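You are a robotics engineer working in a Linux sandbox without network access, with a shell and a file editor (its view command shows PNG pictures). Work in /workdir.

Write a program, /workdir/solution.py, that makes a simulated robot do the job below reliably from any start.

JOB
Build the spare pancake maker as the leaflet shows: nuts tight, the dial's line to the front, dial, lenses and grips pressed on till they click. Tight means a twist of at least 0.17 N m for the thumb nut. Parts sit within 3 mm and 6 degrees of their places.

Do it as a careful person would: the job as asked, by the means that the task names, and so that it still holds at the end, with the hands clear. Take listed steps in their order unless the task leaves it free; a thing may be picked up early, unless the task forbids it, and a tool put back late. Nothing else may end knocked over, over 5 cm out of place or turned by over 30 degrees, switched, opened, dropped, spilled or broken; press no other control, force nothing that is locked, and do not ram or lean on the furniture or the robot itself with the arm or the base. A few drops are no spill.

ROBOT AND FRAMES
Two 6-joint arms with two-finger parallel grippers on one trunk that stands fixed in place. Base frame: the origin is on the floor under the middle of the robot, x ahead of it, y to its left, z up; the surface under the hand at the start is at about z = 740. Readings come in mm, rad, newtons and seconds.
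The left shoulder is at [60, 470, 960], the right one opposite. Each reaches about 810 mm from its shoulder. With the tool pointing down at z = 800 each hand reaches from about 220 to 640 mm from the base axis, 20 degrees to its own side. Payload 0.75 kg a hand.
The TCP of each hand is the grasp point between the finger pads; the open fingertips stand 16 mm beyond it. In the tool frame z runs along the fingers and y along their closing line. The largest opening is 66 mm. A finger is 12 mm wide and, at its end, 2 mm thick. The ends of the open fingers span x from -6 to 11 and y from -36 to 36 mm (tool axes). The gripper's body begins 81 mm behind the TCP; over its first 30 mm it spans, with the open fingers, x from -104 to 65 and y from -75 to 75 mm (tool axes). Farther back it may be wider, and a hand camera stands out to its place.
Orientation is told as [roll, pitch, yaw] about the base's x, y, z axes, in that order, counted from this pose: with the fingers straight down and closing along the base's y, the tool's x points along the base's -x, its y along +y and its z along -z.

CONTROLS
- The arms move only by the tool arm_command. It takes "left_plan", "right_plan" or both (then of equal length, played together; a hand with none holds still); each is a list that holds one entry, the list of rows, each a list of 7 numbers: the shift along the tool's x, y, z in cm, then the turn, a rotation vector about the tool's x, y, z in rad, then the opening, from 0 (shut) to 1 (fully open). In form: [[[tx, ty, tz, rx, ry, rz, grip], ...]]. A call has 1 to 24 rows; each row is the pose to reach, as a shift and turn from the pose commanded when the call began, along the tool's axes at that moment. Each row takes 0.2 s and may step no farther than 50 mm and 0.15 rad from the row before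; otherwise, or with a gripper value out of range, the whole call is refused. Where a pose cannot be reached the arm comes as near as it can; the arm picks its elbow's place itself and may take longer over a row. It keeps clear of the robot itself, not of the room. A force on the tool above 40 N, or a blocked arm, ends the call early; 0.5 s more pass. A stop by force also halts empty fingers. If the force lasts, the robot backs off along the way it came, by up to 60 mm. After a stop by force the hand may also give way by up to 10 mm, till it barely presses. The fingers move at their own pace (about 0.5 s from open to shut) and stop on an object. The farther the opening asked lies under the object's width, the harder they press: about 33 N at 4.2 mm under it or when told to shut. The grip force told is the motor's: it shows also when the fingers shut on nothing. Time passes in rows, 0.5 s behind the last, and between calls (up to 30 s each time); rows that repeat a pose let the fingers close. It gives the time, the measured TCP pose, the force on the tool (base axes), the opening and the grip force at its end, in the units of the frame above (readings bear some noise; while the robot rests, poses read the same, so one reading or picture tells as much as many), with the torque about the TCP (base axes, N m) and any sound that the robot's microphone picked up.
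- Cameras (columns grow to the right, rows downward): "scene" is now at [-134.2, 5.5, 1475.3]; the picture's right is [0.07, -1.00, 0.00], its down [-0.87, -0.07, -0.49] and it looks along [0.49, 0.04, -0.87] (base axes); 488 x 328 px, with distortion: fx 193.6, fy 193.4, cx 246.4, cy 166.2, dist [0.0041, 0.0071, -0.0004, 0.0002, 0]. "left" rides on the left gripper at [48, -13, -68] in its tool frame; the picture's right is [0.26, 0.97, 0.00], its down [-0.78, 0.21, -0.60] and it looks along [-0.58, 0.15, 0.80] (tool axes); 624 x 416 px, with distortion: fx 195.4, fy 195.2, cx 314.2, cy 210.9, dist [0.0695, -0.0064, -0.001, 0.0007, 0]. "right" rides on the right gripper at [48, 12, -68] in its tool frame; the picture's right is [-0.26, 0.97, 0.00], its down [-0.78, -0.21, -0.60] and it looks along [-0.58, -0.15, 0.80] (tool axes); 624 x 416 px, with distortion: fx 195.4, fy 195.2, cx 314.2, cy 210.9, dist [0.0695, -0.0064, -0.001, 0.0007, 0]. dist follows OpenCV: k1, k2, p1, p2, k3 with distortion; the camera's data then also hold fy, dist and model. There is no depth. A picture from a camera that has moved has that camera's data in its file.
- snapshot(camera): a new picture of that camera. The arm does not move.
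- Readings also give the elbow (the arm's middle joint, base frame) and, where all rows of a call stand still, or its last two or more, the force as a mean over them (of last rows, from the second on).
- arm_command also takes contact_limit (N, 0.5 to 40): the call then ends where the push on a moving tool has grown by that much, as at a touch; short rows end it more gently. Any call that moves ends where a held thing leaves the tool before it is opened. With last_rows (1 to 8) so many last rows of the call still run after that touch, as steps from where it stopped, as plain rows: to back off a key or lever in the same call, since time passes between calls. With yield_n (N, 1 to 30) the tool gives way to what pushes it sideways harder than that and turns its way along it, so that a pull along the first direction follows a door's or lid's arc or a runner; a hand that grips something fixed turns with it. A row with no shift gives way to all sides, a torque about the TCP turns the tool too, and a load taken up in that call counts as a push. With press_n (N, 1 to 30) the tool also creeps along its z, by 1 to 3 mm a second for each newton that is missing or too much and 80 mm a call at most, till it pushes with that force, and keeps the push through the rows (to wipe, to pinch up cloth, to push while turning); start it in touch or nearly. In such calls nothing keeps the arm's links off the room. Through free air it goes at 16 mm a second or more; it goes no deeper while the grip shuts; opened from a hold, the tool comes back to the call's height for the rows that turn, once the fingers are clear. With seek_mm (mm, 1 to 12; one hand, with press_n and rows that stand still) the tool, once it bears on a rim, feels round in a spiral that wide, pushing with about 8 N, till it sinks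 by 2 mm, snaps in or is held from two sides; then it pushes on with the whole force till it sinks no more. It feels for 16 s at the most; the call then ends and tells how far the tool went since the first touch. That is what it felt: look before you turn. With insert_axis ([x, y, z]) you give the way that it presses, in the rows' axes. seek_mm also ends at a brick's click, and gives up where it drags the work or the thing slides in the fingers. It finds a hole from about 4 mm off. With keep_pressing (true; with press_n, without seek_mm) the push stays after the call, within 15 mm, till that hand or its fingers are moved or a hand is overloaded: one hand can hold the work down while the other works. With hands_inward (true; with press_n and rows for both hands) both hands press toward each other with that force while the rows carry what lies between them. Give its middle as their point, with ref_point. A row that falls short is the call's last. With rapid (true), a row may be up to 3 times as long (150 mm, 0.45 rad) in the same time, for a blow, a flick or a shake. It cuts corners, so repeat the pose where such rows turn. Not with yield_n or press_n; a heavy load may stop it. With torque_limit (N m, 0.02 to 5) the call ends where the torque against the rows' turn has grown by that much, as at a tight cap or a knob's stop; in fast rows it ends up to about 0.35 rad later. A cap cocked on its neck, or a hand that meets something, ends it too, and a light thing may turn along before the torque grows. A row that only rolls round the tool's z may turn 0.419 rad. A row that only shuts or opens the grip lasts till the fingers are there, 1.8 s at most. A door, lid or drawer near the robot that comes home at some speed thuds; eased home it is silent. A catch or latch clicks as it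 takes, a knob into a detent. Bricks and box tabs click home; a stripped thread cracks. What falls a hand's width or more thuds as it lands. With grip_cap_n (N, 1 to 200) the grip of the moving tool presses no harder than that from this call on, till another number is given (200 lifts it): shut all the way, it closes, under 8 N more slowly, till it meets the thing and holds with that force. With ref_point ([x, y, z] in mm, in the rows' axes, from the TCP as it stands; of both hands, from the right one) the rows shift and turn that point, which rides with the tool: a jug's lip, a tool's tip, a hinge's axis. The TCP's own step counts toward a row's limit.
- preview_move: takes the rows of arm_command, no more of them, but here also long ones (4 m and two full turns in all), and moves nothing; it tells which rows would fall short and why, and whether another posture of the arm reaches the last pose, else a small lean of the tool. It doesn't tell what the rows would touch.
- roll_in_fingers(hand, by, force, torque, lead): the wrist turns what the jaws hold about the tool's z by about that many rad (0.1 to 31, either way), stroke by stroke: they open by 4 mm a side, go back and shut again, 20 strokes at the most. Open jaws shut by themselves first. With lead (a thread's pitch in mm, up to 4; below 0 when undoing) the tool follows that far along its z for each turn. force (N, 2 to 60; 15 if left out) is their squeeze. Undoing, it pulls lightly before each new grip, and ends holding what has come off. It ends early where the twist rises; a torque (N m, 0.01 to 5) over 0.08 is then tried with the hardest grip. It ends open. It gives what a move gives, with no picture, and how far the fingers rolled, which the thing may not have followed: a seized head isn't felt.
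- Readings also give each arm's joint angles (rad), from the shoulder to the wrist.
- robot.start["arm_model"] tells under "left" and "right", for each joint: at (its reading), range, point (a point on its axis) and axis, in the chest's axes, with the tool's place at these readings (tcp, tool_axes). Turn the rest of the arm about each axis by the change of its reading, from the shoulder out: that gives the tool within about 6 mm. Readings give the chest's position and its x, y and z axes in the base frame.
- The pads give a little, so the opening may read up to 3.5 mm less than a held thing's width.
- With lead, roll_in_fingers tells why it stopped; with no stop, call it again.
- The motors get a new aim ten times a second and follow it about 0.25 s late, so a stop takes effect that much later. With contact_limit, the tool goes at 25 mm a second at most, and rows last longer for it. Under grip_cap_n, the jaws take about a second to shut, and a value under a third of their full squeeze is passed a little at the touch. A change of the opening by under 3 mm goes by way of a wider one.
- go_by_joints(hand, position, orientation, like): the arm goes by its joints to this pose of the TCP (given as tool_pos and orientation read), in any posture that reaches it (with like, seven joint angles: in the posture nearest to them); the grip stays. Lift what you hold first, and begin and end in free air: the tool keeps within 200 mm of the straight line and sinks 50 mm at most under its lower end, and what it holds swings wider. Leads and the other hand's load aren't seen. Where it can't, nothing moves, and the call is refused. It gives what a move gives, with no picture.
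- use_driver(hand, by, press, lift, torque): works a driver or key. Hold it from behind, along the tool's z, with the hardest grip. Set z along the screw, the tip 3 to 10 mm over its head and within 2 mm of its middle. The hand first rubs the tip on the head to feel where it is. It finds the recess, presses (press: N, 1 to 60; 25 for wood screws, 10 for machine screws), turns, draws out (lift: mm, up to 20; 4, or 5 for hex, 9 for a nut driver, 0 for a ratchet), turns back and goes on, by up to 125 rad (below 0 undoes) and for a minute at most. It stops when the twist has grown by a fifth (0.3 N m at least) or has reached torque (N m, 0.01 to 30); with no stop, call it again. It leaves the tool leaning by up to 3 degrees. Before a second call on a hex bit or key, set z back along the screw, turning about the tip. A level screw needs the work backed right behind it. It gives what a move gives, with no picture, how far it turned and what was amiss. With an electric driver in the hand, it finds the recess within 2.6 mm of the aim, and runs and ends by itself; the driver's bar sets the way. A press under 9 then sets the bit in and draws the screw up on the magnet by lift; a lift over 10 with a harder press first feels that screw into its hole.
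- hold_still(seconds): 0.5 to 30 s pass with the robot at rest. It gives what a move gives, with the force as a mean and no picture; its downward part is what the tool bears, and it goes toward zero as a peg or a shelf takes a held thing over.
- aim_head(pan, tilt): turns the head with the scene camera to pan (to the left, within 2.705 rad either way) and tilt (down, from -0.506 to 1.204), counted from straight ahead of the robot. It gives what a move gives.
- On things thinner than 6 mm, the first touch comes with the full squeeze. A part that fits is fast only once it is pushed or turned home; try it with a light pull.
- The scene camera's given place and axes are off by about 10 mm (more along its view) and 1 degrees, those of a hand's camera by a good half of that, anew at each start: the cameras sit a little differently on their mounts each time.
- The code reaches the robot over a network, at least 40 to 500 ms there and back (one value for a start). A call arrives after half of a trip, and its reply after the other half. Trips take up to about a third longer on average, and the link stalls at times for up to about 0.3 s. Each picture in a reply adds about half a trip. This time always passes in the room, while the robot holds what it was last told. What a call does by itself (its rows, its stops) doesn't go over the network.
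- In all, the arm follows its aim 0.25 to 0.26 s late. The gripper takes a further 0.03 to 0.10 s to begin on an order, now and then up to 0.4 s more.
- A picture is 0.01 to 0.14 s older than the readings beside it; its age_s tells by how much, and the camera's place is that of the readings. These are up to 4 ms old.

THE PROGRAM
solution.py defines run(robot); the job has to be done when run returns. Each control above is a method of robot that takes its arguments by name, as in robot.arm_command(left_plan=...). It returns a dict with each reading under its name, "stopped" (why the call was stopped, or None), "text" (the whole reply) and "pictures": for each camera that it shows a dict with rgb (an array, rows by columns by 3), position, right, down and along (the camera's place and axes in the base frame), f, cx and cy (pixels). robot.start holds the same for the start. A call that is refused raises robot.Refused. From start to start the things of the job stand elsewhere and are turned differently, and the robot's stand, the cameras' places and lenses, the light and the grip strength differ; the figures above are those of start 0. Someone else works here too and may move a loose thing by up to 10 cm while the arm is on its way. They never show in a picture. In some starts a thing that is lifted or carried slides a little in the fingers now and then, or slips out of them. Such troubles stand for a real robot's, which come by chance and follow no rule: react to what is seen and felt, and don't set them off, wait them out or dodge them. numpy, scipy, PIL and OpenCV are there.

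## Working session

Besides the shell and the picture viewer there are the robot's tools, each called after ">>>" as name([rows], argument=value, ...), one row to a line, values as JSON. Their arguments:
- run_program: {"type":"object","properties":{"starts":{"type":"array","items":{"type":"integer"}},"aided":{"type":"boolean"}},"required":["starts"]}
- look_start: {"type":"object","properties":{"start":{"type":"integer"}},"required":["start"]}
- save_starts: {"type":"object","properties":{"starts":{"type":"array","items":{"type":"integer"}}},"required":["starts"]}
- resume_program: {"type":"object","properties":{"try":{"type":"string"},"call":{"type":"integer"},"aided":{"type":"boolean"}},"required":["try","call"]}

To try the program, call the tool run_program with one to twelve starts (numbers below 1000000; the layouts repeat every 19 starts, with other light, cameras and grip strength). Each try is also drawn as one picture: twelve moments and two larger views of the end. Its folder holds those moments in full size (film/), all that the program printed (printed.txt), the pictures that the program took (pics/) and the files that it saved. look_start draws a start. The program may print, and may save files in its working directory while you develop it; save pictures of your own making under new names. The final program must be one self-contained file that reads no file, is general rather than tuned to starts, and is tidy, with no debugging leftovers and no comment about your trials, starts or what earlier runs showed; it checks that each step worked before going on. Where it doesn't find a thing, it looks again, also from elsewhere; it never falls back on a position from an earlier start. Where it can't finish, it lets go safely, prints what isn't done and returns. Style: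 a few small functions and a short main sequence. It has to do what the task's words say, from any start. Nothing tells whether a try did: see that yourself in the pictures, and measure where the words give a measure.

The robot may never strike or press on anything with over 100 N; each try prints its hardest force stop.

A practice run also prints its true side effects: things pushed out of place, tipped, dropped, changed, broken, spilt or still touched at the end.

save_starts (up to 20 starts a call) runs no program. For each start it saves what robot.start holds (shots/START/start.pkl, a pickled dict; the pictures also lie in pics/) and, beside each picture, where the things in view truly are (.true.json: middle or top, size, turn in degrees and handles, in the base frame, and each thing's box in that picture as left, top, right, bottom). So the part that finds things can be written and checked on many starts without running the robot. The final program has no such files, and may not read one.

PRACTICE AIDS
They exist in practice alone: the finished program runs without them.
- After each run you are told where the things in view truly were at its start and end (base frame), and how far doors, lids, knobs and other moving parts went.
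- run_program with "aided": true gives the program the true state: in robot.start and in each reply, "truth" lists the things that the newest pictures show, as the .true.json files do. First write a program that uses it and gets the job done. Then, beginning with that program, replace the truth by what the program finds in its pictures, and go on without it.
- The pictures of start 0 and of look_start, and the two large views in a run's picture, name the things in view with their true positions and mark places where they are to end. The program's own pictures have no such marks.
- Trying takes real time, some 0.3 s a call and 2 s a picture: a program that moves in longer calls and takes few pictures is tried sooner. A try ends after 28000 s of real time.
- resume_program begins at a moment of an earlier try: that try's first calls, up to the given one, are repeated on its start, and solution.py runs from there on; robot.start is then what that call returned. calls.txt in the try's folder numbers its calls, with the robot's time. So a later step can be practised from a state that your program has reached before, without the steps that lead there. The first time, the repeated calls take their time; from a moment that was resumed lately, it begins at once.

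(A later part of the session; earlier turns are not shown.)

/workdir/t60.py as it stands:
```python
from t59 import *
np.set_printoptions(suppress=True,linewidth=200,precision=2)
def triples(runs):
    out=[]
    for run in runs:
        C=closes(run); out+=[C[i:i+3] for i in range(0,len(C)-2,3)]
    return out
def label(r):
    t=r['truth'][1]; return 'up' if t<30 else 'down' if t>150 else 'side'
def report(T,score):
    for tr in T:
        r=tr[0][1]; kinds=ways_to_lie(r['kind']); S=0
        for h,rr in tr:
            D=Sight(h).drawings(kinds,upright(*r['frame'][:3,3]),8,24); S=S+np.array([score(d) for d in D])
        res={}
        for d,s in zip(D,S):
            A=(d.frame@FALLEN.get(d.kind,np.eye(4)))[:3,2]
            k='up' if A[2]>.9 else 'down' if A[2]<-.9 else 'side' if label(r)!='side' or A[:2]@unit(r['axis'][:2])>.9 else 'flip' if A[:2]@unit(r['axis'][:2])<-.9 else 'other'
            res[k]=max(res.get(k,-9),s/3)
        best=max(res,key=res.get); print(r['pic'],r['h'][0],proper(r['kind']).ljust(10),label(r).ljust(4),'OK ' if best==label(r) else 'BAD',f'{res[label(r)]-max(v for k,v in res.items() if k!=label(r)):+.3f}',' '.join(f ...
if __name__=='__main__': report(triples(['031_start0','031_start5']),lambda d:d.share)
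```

```bash
cd /workdir; cat src/g_hand.py; cat x/lib.py
```

```text
# ---------------------------------------------------------------- a hand with its camera, and the parts that it sees

WOBBLE = np.array([1.8, 1.8, 1.0, 0.005, 0.005, 0.002])
SHOVE = np.array([1.0, 1.0, 0.0, 0.0, 0.0, 0.012])
PINCH = np.array([0.0, 0.0, 10.0])


@dataclass(eq=False)
class Part:
    """A part whose place is known relative to its carrier: the table (None), a hand or the housing.
    Its home is where it was last picked up, and its step is the one that has built it in."""
    kind: str
    place: Estimate
    carrier: object = None
    home: np.ndarray = None
    step: object = None
    turned: float = 0.0
    twists: tuple = ()
    lost: bool = False
    doubtful: bool = False

    def frame(self):
        return self.carrier.frame() @ self.place.value if self.carrier else self.place.value

    def estimates(self):
        return [self.place] + (self.carrier.estimates() if self.carrier else [])


class Holder:
    """One hand, or both together, moving in terms of true poses."""
    hands, held = (), None

    def move(self, *legs, learn=True):
        """Goes along legs, each a list of postures and a pace, and comes to rest."""
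        legs = [(np.reshape(postures, (-1, len(self.hands), 6)), pace) for postures, pace in legs]
        play({hand: hand.course([(postures[:, k], pace) for postures, pace in legs])
              for k, hand in enumerate(self.hands)})
        for hand, wanted in zip(self.hands, legs[-1][0][-1]) if learn else ():
            hand.learn_sag(wanted)

    def straight(self, start, end):
        """Postures along the straight line between two poses."""
        way = step_between(start, end)
        count = int(norm(way[:3]) / 25 + norm(way[3:]) / 0.2) + 2
        return [self.posture(frame) for frame in between(start, end, count)[1:]]

    def rise(self, height, pace=0.3):
        self.move((self.straight(self.frame(), shifted(self.frame(), UP * height)), pace))
        for hand in self.hands:
            if not hand.aim_known:
                hand.jump(hand.aim)

    def relax(self):
        """Stops pushing."""
        play({hand: [([hand.balanced(hand.joints)], 0.3)] for hand in self.hands})

    def set_opening(self, width):
        for hand in self.hands:
            hand.grip = float(np.clip(width / FULL_OPENING, 0, 1))
        play({hand: dwell(hand.aim, 4) for hand in self.hands})

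    def miss(self, tool, point):
        """How far a point of the tool, and its heading, are from where they would be at that pose."""
        here = self.frame()
        return np.r_[carry(tool, point) - carry(here, point), turn_vector(tool[:3, :3] @ here[:3, :3].T)]

    def settle(self, tool, point=PINCH, within=1.0, tries=4):
        """Steps to a pose till the point is within so many mm."""
        lever = max(radius_of(self.held.kind) if self.held else 0, 40)
        for _ in range(tries):
            miss = self.miss(tool, point)
            if norm(miss[:2]) < within and max(abs(miss[2]), norm(miss[3:] * (40, 40, lever))) < max(within, 1):
                break
            self.move(([self.toward(tool, point)], 0.35))

    def tap(self, tool, point, depth):
        """Goes down through a pose and that much farther."""
        self.move(([self.toward(tool, point, depth)], 0.15), learn=False)

    def look(self):
        for hand in self.hands:
            hand.take_picture()


class Hand(Arm, Holder):
    """An arm that knows how wrong its readings are."""
    creep, slide_at = np.array([0.3, 0.05, 0.4, 0.002, 0.008, 0.005]), pose(PINCH)

    def __init__(self, robot, side, belief):
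        super().__init__(robot, side)
        self.hands, self.belief, self.looked_from, self.view, self.cast = [self], belief, self.joints, None, None
        self.mishaps = []
        mount = inverse(tool_pose(side, self.joints)) @ View(robot.start["pictures"][side]).told
        self.offsets = belief.add(np.zeros(6), [0.04] * 6)
        self.stand = belief.add(np.eye(4), (3, 2, 2, 0, 0, 0))
        self.wobble = belief.add(np.zeros(6), WOBBLE)
        self.mount = belief.add(mount, (4, 4, 7, 0.007, 0.007, 0.007))

    def frame(self, joints=None):
        joints = self.joints if joints is None else joints
        return nudged(self.stand.value @ tool_pose(self.side, joints + self.offsets.value), self.wobble.value)

    def camera(self):
        return self.frame() @ self.mount.value

    def estimates(self):
        return [self.offsets, self.stand, self.wobble]

    def posture(self, tools):
        bare = inverse(self.stand.value) @ tools @ inverse(nudged(np.eye(4), self.wobble.value))
        return joint_angles(self.side, bare) - self.offsets.value

    def slide(self):
        """How far the held part may slide at once. One that is held off its middle tips too."""
        x, y = np.abs(self.held.place.value[:2, 3])
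        return np.array([0.5, 0.1, 3.0, 0.004 + 0.0005 * y, 0.012 + 0.001 * x, 0.05])

    def way_to(self, tool):
        return [self.frame(joints) for joints in np.linspace(self.joints, self.posture(tool), 10)]

    def toward(self, tool, point, depth=0.0):
        """The posture for a pose nearby. Small errors of the sticky waist and elbow are made up for by the wrist.
        The depth beyond the pose is left to the shoulder alone, so that the tool passes the pose exactly."""
        change = self.posture(tool) - self.joints
        slopes = jacobian(self.side, self.joints + self.offsets.value, point)
        if np.abs(change).max() < 0.04:
            change[[0, 2]] *= np.abs(change[[0, 2]]) > (0.004, 0.007)
            free = [1, 3, 4, 5]
            left = self.miss(tool, point) - slopes[:, [0, 2]] @ change[[0, 2]]
            change[free] = np.linalg.solve(slopes[np.ix_([0, 1, 2, 5], free)], left[[0, 1, 2, 5]])
        change[1] -= depth / slopes[2, 1]
        return self.joints + change

    def take_picture(self):
        self.view = View(self.robot.snapshot(camera=self.side)["pictures"][self.side])
        self.view.hidden = finger_mask(self.view, self.mount.value, self.opening)
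        keep = 0.98 * math.exp(-norm(self.joints - self.looked_from) / 0.5)
        self.belief.blur(self.wobble, WOBBLE * math.sqrt(1 - keep ** 2), keep)
        self.wobble.value, self.looked_from = self.wobble.value * keep, self.joints


class Pair(Holder):
    """Both hands on one part. Their frame lies midway between the pinches, with x from one to the other."""
    creep, slide_at = np.array([0.3, 0.3, 0.4, 0.008, 0.002, 0.002]), np.eye(4)

    def __init__(self, hands):
        self.hands, self.ups = hands, [hand.frame()[2, :3] for hand in hands]
        self.tools = [inverse(self.frame()) @ hand.frame() for hand in hands]

    def frame(self):
        frames = [hand.frame() for hand in self.hands]
        first, second = (carry(frame, PINCH) for frame in frames)
        along = unit(second - first)
        across = unit(np.cross(sum(frame[:3, :3] @ up for frame, up in zip(frames, self.ups)), along))
        return pose((first + second) / 2, np.c_[along, across, np.cross(along, across)])

    def estimates(self):
        return [estimate for hand in self.hands for estimate in hand.estimates()]

    def posture(self, frame):
        return [hand.posture(frame @ tool) for hand, tool in zip(self.hands, self.tools)]

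    def slide(self):
        return np.array([1.25, 1.25, 1.5, 0.05, 0.0125, 0.0125])

    def way_to(self, frame):
        return between(self.frame(), frame, 10)

    def toward(self, frame, point, depth=0.0):
        return [hand.toward(frame @ tool, PINCH, depth) for hand, tool in zip(self.hands, self.tools)]


class Bench:
    """Both hands and all the parts."""

    def __init__(self, robot):
        self.robot, self.belief, self.parts, self.table_edges, self.attempts = robot, Belief(), [], None, Counter()
        self.hands = [Hand(robot, side, self.belief) for side in SHOULDERS]

    def add(self, kind, frame, sigmas):
        self.parts.append(Part(kind, self.belief.add(frame, sigmas)))
        return self.parts[-1]

    def forget(self, part):
        for other in [other for other in self.parts if other.carrier is part]:
            self.forget(other)
        self.parts.remove(part)
        self.belief.forget(part.place)

    def spin(self, part, angle):
        """Takes a part to be turned by that angle from how it was thought to be."""
        part.place.value = part.place.value @ upright(0, 0, 0, angle)
        self.belief.scale(part.place, adjoint(upright(0, 0, 0, -angle)))
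        self.belief.blur(part.place, (0.5, 0.5, 0, 0, 0, 0.1))

    def inside_table(self, points):
        return -(points[..., :2] @ self.table_edges[:, :2].T + self.table_edges[:, 2]).max(-1)

    def named(self, kind):
        return next(part for part in self.parts if part.kind == kind)

    def loose(self, kind):
        return [part for part in self.parts if part.kind == kind and not part.step]

    def built_in(self, step):
        return next((part for part in self.parts if part.step is step), None)

    def hand_over(self, part, carrier, frame, sigmas):
        """From now on the part, which is at that pose, moves with the carrier."""
        part.carrier, part.place.value = carrier, inverse(carrier.frame()) @ frame if carrier else frame
        self.belief.blur(part.place, sigmas, 0)

    def build_in(self, part, step):
        part.step, part.lost = step, False
        self.hand_over(part, part.carrier, part.carrier.frame() @ step.seat, (0.7, 0.7, 0.3, 0.003, 0.003, 0.015))
        for hand in self.hands:
            hand.mishaps.clear()

    def leave_rest(self, part):
        """The rest that a part has lain on stays where it is."""
        for rest in [rest for rest in self.parts if rest.carrier is part]:
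            self.hand_over(rest, None, rest.frame(), SHOVE)

    def loosen(self, part, scale):
        """Allows for a part's having been shoved on what it stands on."""
        self.belief.blur(part.place, SHOVE * scale)

    def predict(self, hand, part):
        return self.belief.predict(lambda: inverse(hand.camera()) @ part.frame(),
                                   {hand.mount, *hand.estimates(), *part.estimates()})

    def match(self, hand, part, tries=3, doubt=0):
        """Matches a part, with all that is built into it, to the hand's last picture."""
        prediction = self.predict(hand, part)
        built_in = [other for other in self.parts if other.step and other.carrier is part]
        solids = MODELS[part.kind] + [Placed(solid, other.place.value)
                                      for other in built_in for solid in MODELS[other.kind]]
        others = [(MODELS[other.kind], inverse(hand.camera()) @ other.frame()) for other in self.parts
                  if other not in (part, *built_in) and norm(other.frame()[:2, 3] - part.frame()[:2, 3]) < 200]
        return prediction, fit(hand.view, solids, prediction[0], prediction[2] + doubt, others, tries)

    def see(self, hand, part, tries=3, surprise=math.inf, least=0.5):
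        """Learns from a match of at least that quality. Returns whether there was one."""
        prediction, found = self.match(hand, part, tries)
        step = step_between(prediction[0], found.frame)
        if found.quality < least or step @ np.linalg.solve(prediction[2], step) > surprise:
            return False
        self.belief.learn(prediction, found)
        part.lost = False
        return True

    def track(self, holder, part):
        """Sees a part, allowing more and more for its having moved."""
        for scale, surprise, least in ((0, 25, 0.38), (2, math.inf, 0.44), (6, math.inf, 0.5)):
            self.loosen(part, scale)
            if any([self.see(hand, part, 4, surprise, least) for hand in holder.hands]):
                return
        part.lost = True
        raise Trouble(f"the {part.kind} is not where it was")

    def see_held(self, holder):
        """Sees how the held part sits. It is taken to have slid in the fingers only if that matches clearly better."""
        part = holder.held
        axes = adjoint(inverse(part.place.value) @ holder.slide_at)
        self.belief.blur(part.place, holder.creep, axes=axes)
        steady, slid = (np.mean([self.match(hand, part, 4, doubt)[1].quality for hand in holder.hands])
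                        for doubt in (0, axes * holder.slide() ** 2 @ axes.T))
        if slid > steady + 0.035:
            self.belief.blur(part.place, holder.slide(), axes=axes)
        for hand in holder.hands:
            self.see(hand, part, 4, least=0.42)

    def see_fingers(self, hand):
        """Learns how the camera sits on the hand from the open fingers in its last picture."""
        hand.view.hidden[:] = False
        prediction = self.belief.predict(lambda: inverse(hand.mount.value), [hand.mount])
        found = fit(hand.view, MODELS["fingers"], prediction[0], prediction[2], tries=6)
        found.information /= 4
        self.belief.learn(prediction, found)
        hand.view.hidden = finger_mask(hand.view, hand.mount.value, hand.opening)

import re, pickle, time, os, traceback, zlib
np.set_printoptions(suppress=True,linewidth=200,precision=1)
START=int(os.getcwd().split('start')[-1].split('_')[0]) if 'start' in os.getcwd() else 0
NAMES={'pancake maker housing':('housing',(0,32)),'thermostat':('thermostat',(0,-3.5)),'heat fuse':('fuse',(0,0)),'control cover':('cover',(0,0)),'heat shield':('shield',(0,0)),'insulator':('insulator',(0,0)),'heating element':('element',(0,12.5)),'hot plate':('plate',(0,0)),'heat dial':('dial',(0,0)),'red lens':('red lens',(0,0)),'green lens':('green lens',(0,0)),'thumb nut':('nut',(0,0)),'handle grip':('grip',(0,0))}
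def tilt_of(frame): return math.acos(min(abs(frame[2, 2]), 1.0))
def _rays(self, pixels):
    wanted = np.asarray(pixels, float)
    rays = np.concatenate([(wanted - self.centre) / self.focal, np.ones_like(wanted[..., :1])], -1)
    for _ in range(12): rays[..., :2] += 0.8 * (wanted - self.project(rays)) / self.focal
    return rays
View.rays=_rays
def true_parts(truths):
    out=[]
    for t in truths or []:
        if t['name'] in NAMES:
            k,off=NAMES[t['name']]; F=upright(*t['centre'][:2],t['foot_top_z'][0],np.radians(t['yaw']))@upright(*off,0)
            if not any(k==a and norm(F[:3,3]-b[:3,3])<3 for a,b in out): out.append((k,F))
    return out
class Spy:
    def __init__(s,robot): s.r=robot; s.start=robot.start; s.Refused=robot.Refused; s.n=0; s.pics=0; s.truth=robot.start.get('truth'); s.t=0; s.log=[]; s.f=open('trace.txt','w'); s.g=open('log.pkl','wb'); s.t0=time.time()
    def say(s,*a): print(re.sub(' +',' ',' '.join(map(str,[f'[{s.n} p{s.pics} {s.t:.0f}s]',*a])).replace('np.float64','').replace('array','')),file=s.f,flush=True)
    def keep(s,**k): pickle.dump(k,s.g); s.g.flush()
    def __getattr__(s,name):
        def call(**k):
            r=getattr(s.r,name)(**k); s.n+=1; s.t=r.get('t',s.t)
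            if name=='snapshot': s.pics+=1; s.truth=r.get('truth'); s.pic=r['pictures'][k['camera']]
            odd=[l for l in r['text'].split('\n') if not l.startswith(('left_','right_','t:','chest','head','left joints','right joints'))]
            if odd and name!='snapshot': s.say('  <',name,odd,r['stopped'])
            return r
        return call
def rel_truth(spy,kind,near=None):
    T=true_parts(spy.truth); H=[F for k,F in T if k=='housing']
    tl=[t['tilt'] for t in spy.truth or [] if NAMES.get(t['name'],('',))[0]==kind]
    R=[((inverse(H[0])@F)[:3,3],round(math.degrees(yaw_of(inverse(H[0])@F))),t) for (k,F),t in zip([x for x in T if x[0]==kind],tl)] if H else []
    return min(R,key=lambda r:norm(r[0]-near)) if R and near is not None else R
def instrument(spy):
    global fit
    fit0=fit; last=[None]
    def fit2(view,solids,expected,spread,*a,**k):
        f=fit0(view,solids,expected,spread,*a,**k); last[0]=(expected,spread,f); return f
    fit=fit2
    see=Bench.see
    def see2(b,hand,part,*a,**k):
        others=[(o.kind,inverse(hand.camera())@o.frame()) for o in b.parts if o is not part and norm(o.frame()[:2,3]-part.frame()[:2,3])<200]
        ok=see(b,hand,part,*a,**k); e,s,f=last[0]; d=step_between(e,f.frame)
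        if b.table_edges is not None: spy.say('  see',part.kind,'ok' if ok else 'NO',f'q={f.quality:.2f} chi={d@np.linalg.solve(s,d):.0f}',d[:3],np.degrees(d[3:]))
        spy.keep(tag='see',pic=hand.view.number,h=hand.side,kind=part.kind,frame=f.frame,pred=e,spread=s,q=f.quality,ok=ok,mount=hand.mount.value,opening=hand.opening,others=others,held=isinstance(part.carrier,Holder),cam=hand.camera(),on=type(part.carrier).__name__)
        return ok
    Bench.see=see2
    match=Bench.match; quals=[]
    def match2(b,*a,**k): r=match(b,*a,**k); quals.append(round(float(r[1].quality),2)); return r
    Bench.match=match2; sh=Bench.see_held
    def sh2(b,holder):
        quals.clear(); sh(b,holder); n=len(holder.hands); spy.say('  held',quals,'SLID' if np.mean(quals[n:2*n])>np.mean(quals[:n])+.035 else '')
    Bench.see_held=sh2
    look=Hand.take_picture
    def look2(h):
        look(h); h.view.number=spy.pics; spy.keep(tag='pic',pic=spy.pics,h=h.side,data=dict(spy.pic,rgb=cv2.imencode('.png',spy.pic['rgb'])[1]),truth=spy.truth,joints=h.joints,opening=h.opening)
    Hand.take_picture=look2
    move=Holder.move
    def move2(a,*legs,**k):
        old=[(h.joints.copy(),h.bias.copy()) for h in a.hands]; move(a,*legs,**k)
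        for h,(q,bias),goal in zip(a.hands,old,np.reshape(legs[-1][0],(-1,len(a.hands),6))[-1]):
            spy.keep(tag='move',h=h.side,q=q,goal=goal,after=h.joints.copy(),bias=bias,n=spy.n,learn=k.get('learn',True),held=a.held and a.held.kind,aim=h.aim,pair=len(a.hands)>1)
    Holder.move=move2
    settle=Holder.settle
    def settle2(h,tool,point=PINCH,*r,**k):
        m=h.miss(tool,point); n0=spy.n; settle(h,tool,point,*r,**k); n=h.miss(tool,point); spy.say('    settle',spy.n-n0,m[:3],'->',n[:3],np.degrees(n[3:]),'bias',*[x.bias*1000 for x in h.hands])
    Holder.settle=settle2
    tap=Holder.tap
    def tap2(h,tool,point,depth):
        tap(h,tool,point,depth); spy.say('    TAP',h.miss(tool,point)[:3])
    Holder.tap=tap2
    press=Arm.press
    def press2(h,force,point):
        a=carry(h.frame(),point); press(h,force,point); spy.say('    press',force,carry(h.frame(),point)-a,'h',where(h),h.opening)
    Arm.press=press2
    def where(h):
        H=spy.bench.named('housing'); F=inverse(H.frame())@h.held.frame(); return F[:3,3],round(math.degrees(yaw_of(F)),1),round(math.degrees(tilt_of(F)),1)
    G=globals()
    def wrapf(name,after=None):
        f=G[name]
        def g(*a,**k):
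            big=name in('fit_part','relay','drag')
            spy.say('==' if big else ' -',name,*[(x.part.kind,x.hand.side,round(float(x.cost),1),x.part.frame()[:3,3],'->',x.goal.reshape(-1,4,4)[-1][:3,3],'lean',round(math.degrees(tilt_of(x.grasp)))) for y in a for x in (y if isinstance(y,list) else [y]) if isinstance(x,Plan) and big]); r=f(*a,**k)
            if after: after(*a)
            return r
        G[name]=g
    def fitted(b,plans,step):
        plan=plans[0]; p=plan.part.place.value; t=rel_truth(spy,plan.part.kind,step.seat[:3,3]); d=step_between(step.seat,p)
        spy.say('FINAL',step.kind,d[:3],np.degrees(d[3:]),'truth',t,f'wall {time.time()-spy.t0:.0f} cpu {time.process_time():.0f}')
    def viewed(b,h,step,*a):
        if h.held: w=where(h); spy.say('   at',*w,'truth',rel_truth(spy,step.kind,w[0]))
    def picked(b,*P):
        for p in P: spy.say('   in hand',step_between(inverse(p.grasp),inverse(p.hand.frame())@p.part.frame())*(1,1,1,57,57,57),p.hand.opening)
    wrapf('fit_part',fitted); wrapf('relay'); wrapf('drag',lambda b,p:spy.say('dragged',p.part.frame()[:3,3],math.degrees(yaw_of(p.part.frame())),p.goal[-1][:3,3],math.degrees(yaw_of(p.goal[0])),math.degrees(yaw_of(p.goal[-1]))))
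    wrapf('grasp',lambda b,p:spy.say('   opening',p.hand.opening)); wrapf('pick',picked); wrapf('put_down'); wrapf('stand_up'); wrapf('examine',lambda b,p:spy.say('   is',p.kind,p.frame()[:3,3])); wrapf('overlook'); wrapf('lower'); wrapf('let_go'); wrapf('check_view',viewed); wrapf('park')
    init=Bench.__init__
    def init2(b,robot): init(b,robot); spy.bench=b
    Bench.__init__=init2
    adv=advance
    def adv2(b,steps):
        save_state(spy,b); spy.say('#### CALL',spy.n,'step',LEAFLET.index(steps[0]),steps[0].kind); return adv(b,steps)
    G['advance']=adv2
    suc=succeeds
    def suc2(action,b):
        def act(b):
            try: action(b)
            except (Trouble,b.robot.Refused,ValueError,LookupError) as t:
                spy.say('!!!! TROUBLE',t,[f.name for f in traceback.extract_tb(t.__traceback__) if not f.name.endswith('2') and f.name not in('g','act')]); spy.troubles.append(str(t))
                spy.say('    truth',[(x['name'],x['centre'],x['tilt']) for x in spy.truth or [] if x['tilt']>4])
                if len(spy.troubles)>MAXT or sum('not found' in x for x in spy.troubles)>0 and action is work: raise SystemError('too many troubles')
                raise
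        return suc(act,b)
    G['succeeds']=suc2; spy.troubles=[]
    roll=Arm.roll
    def roll2(h,angle,*a,**k):
        try: roll(h,angle,*a,**k)
        finally: spy.say('    roll',f'{angle:.2f} q6={h.joints[5]:.2f} twist={h.twist:.2f} defl={(h.aim-h.joints)[5]*10.4:.2f}',h.opening,k)
    Arm.roll=roll2
    def nutsay(tag,b,nut):
        T=[F for k,F in true_parts(spy.truth) if k=='housing']
        spy.say(tag,is_tight(nut),rel_truth(spy,'nut',nut.step.seat[:3,3]),'est',nut.place.value[:3,3],'housing',T and (T[0][:3,3],round(math.degrees(yaw_of(T[0])))),round(math.degrees(yaw_of(nut.carrier.frame())),1))
    wrapf('wind_back',lambda b,h,nut:nutsay('  NUT',b,nut)); wrapf('screw_down',lambda b,nut:nutsay('FINAL screw',b,nut)); wrapf('find_again',lambda b,s,H:spy.say('find_again',H.lost,H.frame()[:3,3]))
    ado=adopt
    def ado2(b,s,d,*c):
        n=len(b.parts); ado(b,s,d,*c)
        if len(b.parts)>n: spy.say('found',d.kind,b.parts[n].frame()[:3,3],round(math.degrees(yaw_of(b.parts[n].frame()))),f'share {d.share:.2f} detail {d.detail:.2f}')
        elif b.table_edges is not None: spy.say('  rejected',d.kind,d.frame[:3,3],f'share {d.share:.2f} detail {d.detail:.2f}')
    G['adopt']=ado2
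def save_state(spy,b):
    if any(isinstance(p.carrier,Holder) for p in b.parts): return
    E=b.belief.estimates; ix=lambda e:[i for i,x in enumerate(E) if x is e][0]
    car=lambda c:None if c is None else ('h',b.hands.index(c)) if isinstance(c,Hand) else ('p',b.parts.index(c))
    H=[{k:(('E',ix(v)) if isinstance(v,Estimate) else v) for k,v in vars(h).items() if k not in('robot','belief','view','held','hands')} for h in b.hands]
    P=[(p.kind,ix(p.place),car(p.carrier),{k:(v if k!='step' or not v else LEAFLET.index(v)) for k,v in vars(p).items() if k not in('kind','place','carrier')}) for p in b.parts]
    pickle.dump(dict(cov=b.belief.covariance,E=[(e.value,e.slots) for e in E],H=H,P=P,edges=b.table_edges,n=spy.n,pics=spy.pics),open(f'ck{spy.n}.pkl','wb'))
def load_state(b,path):
    S=pickle.load(open(path,'rb')); b.belief.covariance=S['cov']; E=b.belief.estimates=[Estimate(*e) for e in S['E']]; b.table_edges=S['edges']
    for h,d in zip(b.hands,S['H']):
        for k,v in d.items(): setattr(h,k,E[v[1]] if isinstance(v,tuple) and v[0]=='E' else v)
    b.parts=[Part(k,E[i]) for k,i,c,d in S['P']]
    for p,(k,i,c,d) in zip(b.parts,S['P']):
        p.carrier=None if c is None else b.hands[c[1]] if c[0]=='h' else b.parts[c[1]]; vars(p).update(d)
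        if p.step is not None: p.step=LEAFLET[p.step]
        if d.get('seat') is not None: p.step=min([s for s in LEAFLET if s.kind==p.kind],key=lambda s:norm(s.seat[:3,3]-p.seat[:3,3]))
    return S
main=run
FIRST=0
MAXT=6
to_do0=to_do
def to_do(bench): return [s for s in to_do0(bench) if LEAFLET.index(s)>=FIRST]
def run(robot):
    spy=Spy(robot); instrument(spy); G=globals(); spy.keep(tag='start',start=read_first(RESUME[0]) if RESUME else robot.start)
    if RESUME:
        if 'pictures' not in robot.start or 'left' not in robot.start['pictures'] or 'right' not in robot.start['pictures']:
            spy.start=read_first(RESUME[0])
        def sv(b): S=load_state(b,f'/workdir/runs/{RESUME[0]}/ck{RESUME[1]}.pkl'); spy.n,spy.pics=S['n'],S['pics']
        G['survey']=sv
    try: tweak(spy,G); main(spy)
    except Exception as e: spy.say(traceback.format_exc()); print('CRASH',repr(e)[:200])
    spy.say('END',f'wall {time.time()-spy.t0:.0f} cpu {time.process_time():.0f}')
def read_first(run): return pickle.load(open(f'/workdir/runs/{run}/log.pkl','rb'))['start']
RESUME=None
def tweak(spy,G): pass
```

```bash
cd /workdir; cat t59.py; echo -----; cat t65.py; echo -----; cat t66.py; ls runs/032*; cat tr.sh
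```

```text
import sys,pickle,glob,numpy as np,cv2
exec(compile(''.join(open(f).read() for f in sorted(glob.glob('/workdir/src/[a-y]_*.py'))),'sol','exec'))
def records(run):
    f=open(f'/workdir/runs/{run}/log.pkl','rb'); R=[]
    while 1:
        try: R.append(pickle.load(f))
        except EOFError: return R
class H:
    def __init__(s,pic,rec):
        d=dict(pic['data']); d['rgb']=cv2.imdecode(d['rgb'],1); s.raw=d['rgb']; s.view=View(d); s.view.hidden=finger_mask(s.view,rec['mount'],pic['opening']); s.cam=rec['cam']; s.cast=rec['cast']; s.side=rec['h']
    def camera(s): return s.cam
def closes(run):
    R=records(run); P={r['pic']:r for r in R if r['tag']=='pic'}
    return [(H(P[r['pic']],r),r) for r in R if r['tag']=='close']
def crop(h,r,w=36,n=200):
    p=carry(inverse(h.cam),r['frame'][:3,3]+UP*9); c=h.view.project(p); s=w*195/norm(p)
    M=np.array([[2*s/n,0,c[0]-s],[0,2*s/n,c[1]-s]]); return cv2.warpAffine(h.raw,M,(n,n),flags=cv2.INTER_CUBIC|cv2.WARP_INVERSE_MAP),M
if __name__=='__main__':
    C=closes(sys.argv[1]); T=[]
    for h,r in C:
        im,_=crop(h,r,32,200); cv2.putText(im,f"{r['pic']} {r['h'][0]} t{r['truth'] and r['truth'][1]} d{norm(h.cam[:3,3]-r['frame'][:3,3]):.0f}",(2,12),0,.45,(255,255,0)); T.append(im)
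    while len(T)%6: T.append(0*T[0])
    cv2.imwrite('v/a.png',np.vstack([np.hstack(T[i:i+6]) for i in range(0,len(T),6)])[...,::-1])
-----
from t60 import *
def judge(tr):
    r=tr[0][1]; kinds=ways_to_lie(r['kind']); S=0
    for h,rr in tr:
        D=Sight(h).drawings(kinds,upright(*r['frame'][:3,3]),8,24); S=S+np.array([d.detail for d in D])/len(tr)
    res={}; t=r['truth'][1] if r['truth'] else 0; lab='aslant' if 20<t<50 else label(r) if r['truth'] else 'up'
    for d,s in zip(D,S):
        A=(d.frame@FALLEN.get(d.kind,np.eye(4)))[:3,2]
        k='up' if A[2]>.9 else 'aslant' if A[2]>.5 else 'down' if A[2]<-.9 else 'side' if lab!='side' or 'axis' not in r or A[:2]@unit(r['axis'][:2])>.9 else 'flip' if A[:2]@unit(r['axis'][:2])<-.9 else 'other'
        res[k]=max(res.get(k,-9),s)
    rival=max((k for k in res if k!=lab),key=res.get); return lab,res.get(lab,0),res.get(lab,0)-res[rival],rival
for tr in triples(sys.argv[1:]):
    r=tr[0][1]; lab,s,m,rival=judge(tr); print(f"{r['pic']} {proper(r['kind'])} {lab} {s:.2f} {m:+.3f} {rival}",end=' | ')
print()
if len(sys.argv)==1:
    M={}
    for p,r in pickle.load(open('ups.pkl','rb')): M.setdefault(r['kind'],[]).append(judge([(H(p,r),r)])[1:])
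    for k,v in M.items(): print(k,'score',np.percentile([x[0] for x in v],(0,50)),'margin',np.percentile([x[1] for x in v],(0,10,50))*1000,min(v,key=lambda x:x[1])[2])
-----
from t60 import *
T=[t for t in triples(['031_start0']) if proper(t[0][1]['kind'])=='nut']
for R,r,L,Ht in [(12.15,4.5,4.6,15.1),(12,5.5,5,15),(12,6,5,15),(12,6,6,15),(12,6.5,6,15),(12,7,6,15),(12,6,7,15),(11.5,6,6,15),(11.5,6.5,6,15),(12,6,6,14),(12,6,6,16)]:
    MODELS['nut']=[Round(METAL,R,L,Ht),Round(METAL,r,0,L),Round(BLACK,3.15,Ht,Ht),socket(3.15)]; out=[]
    for nm,tip in (('on its side',90),('upside down',180)): fallen_kind('nut',nm,10,tip)
    for tr in T:
        k={'up':'nut','side':'nut (on its side)','down':'nut (upside down)'}[label(tr[0][1])]
        out.append(np.max(sum(np.array([d.detail for d in Sight(h).drawings([k,'nut'],upright(*tr[0][1]['frame'][:3,3]),8,24)[:-1]]) for h,_ in tr))/3)
    print(R,r,L,Ht,np.array(out)*100,np.mean(out).round(3))
runs/032_start58:
calls.txt
ck133.pkl
ck177.pkl
ck202.pkl
ck275.pkl
ck30.pkl
ck317.pkl
film
film.png
log.pkl
pics
printed.txt
solution.py
trace.txt

runs/032_start61:
calls.txt
ck30.pkl
ck55.pkl
film
film.png
log.pkl
pics
printed.txt
solution.py
trace.txt
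#!/bin/bash
# usage: tr.sh RUN [START] : short trace
for d in runs/$1_start${2:-*}; do echo "--- $d"; grep -E "FINAL|TROUBLE|== |dragged|END|Error|  < |\] < " $d/trace.txt | cut -c1-${W:-200}; done
```

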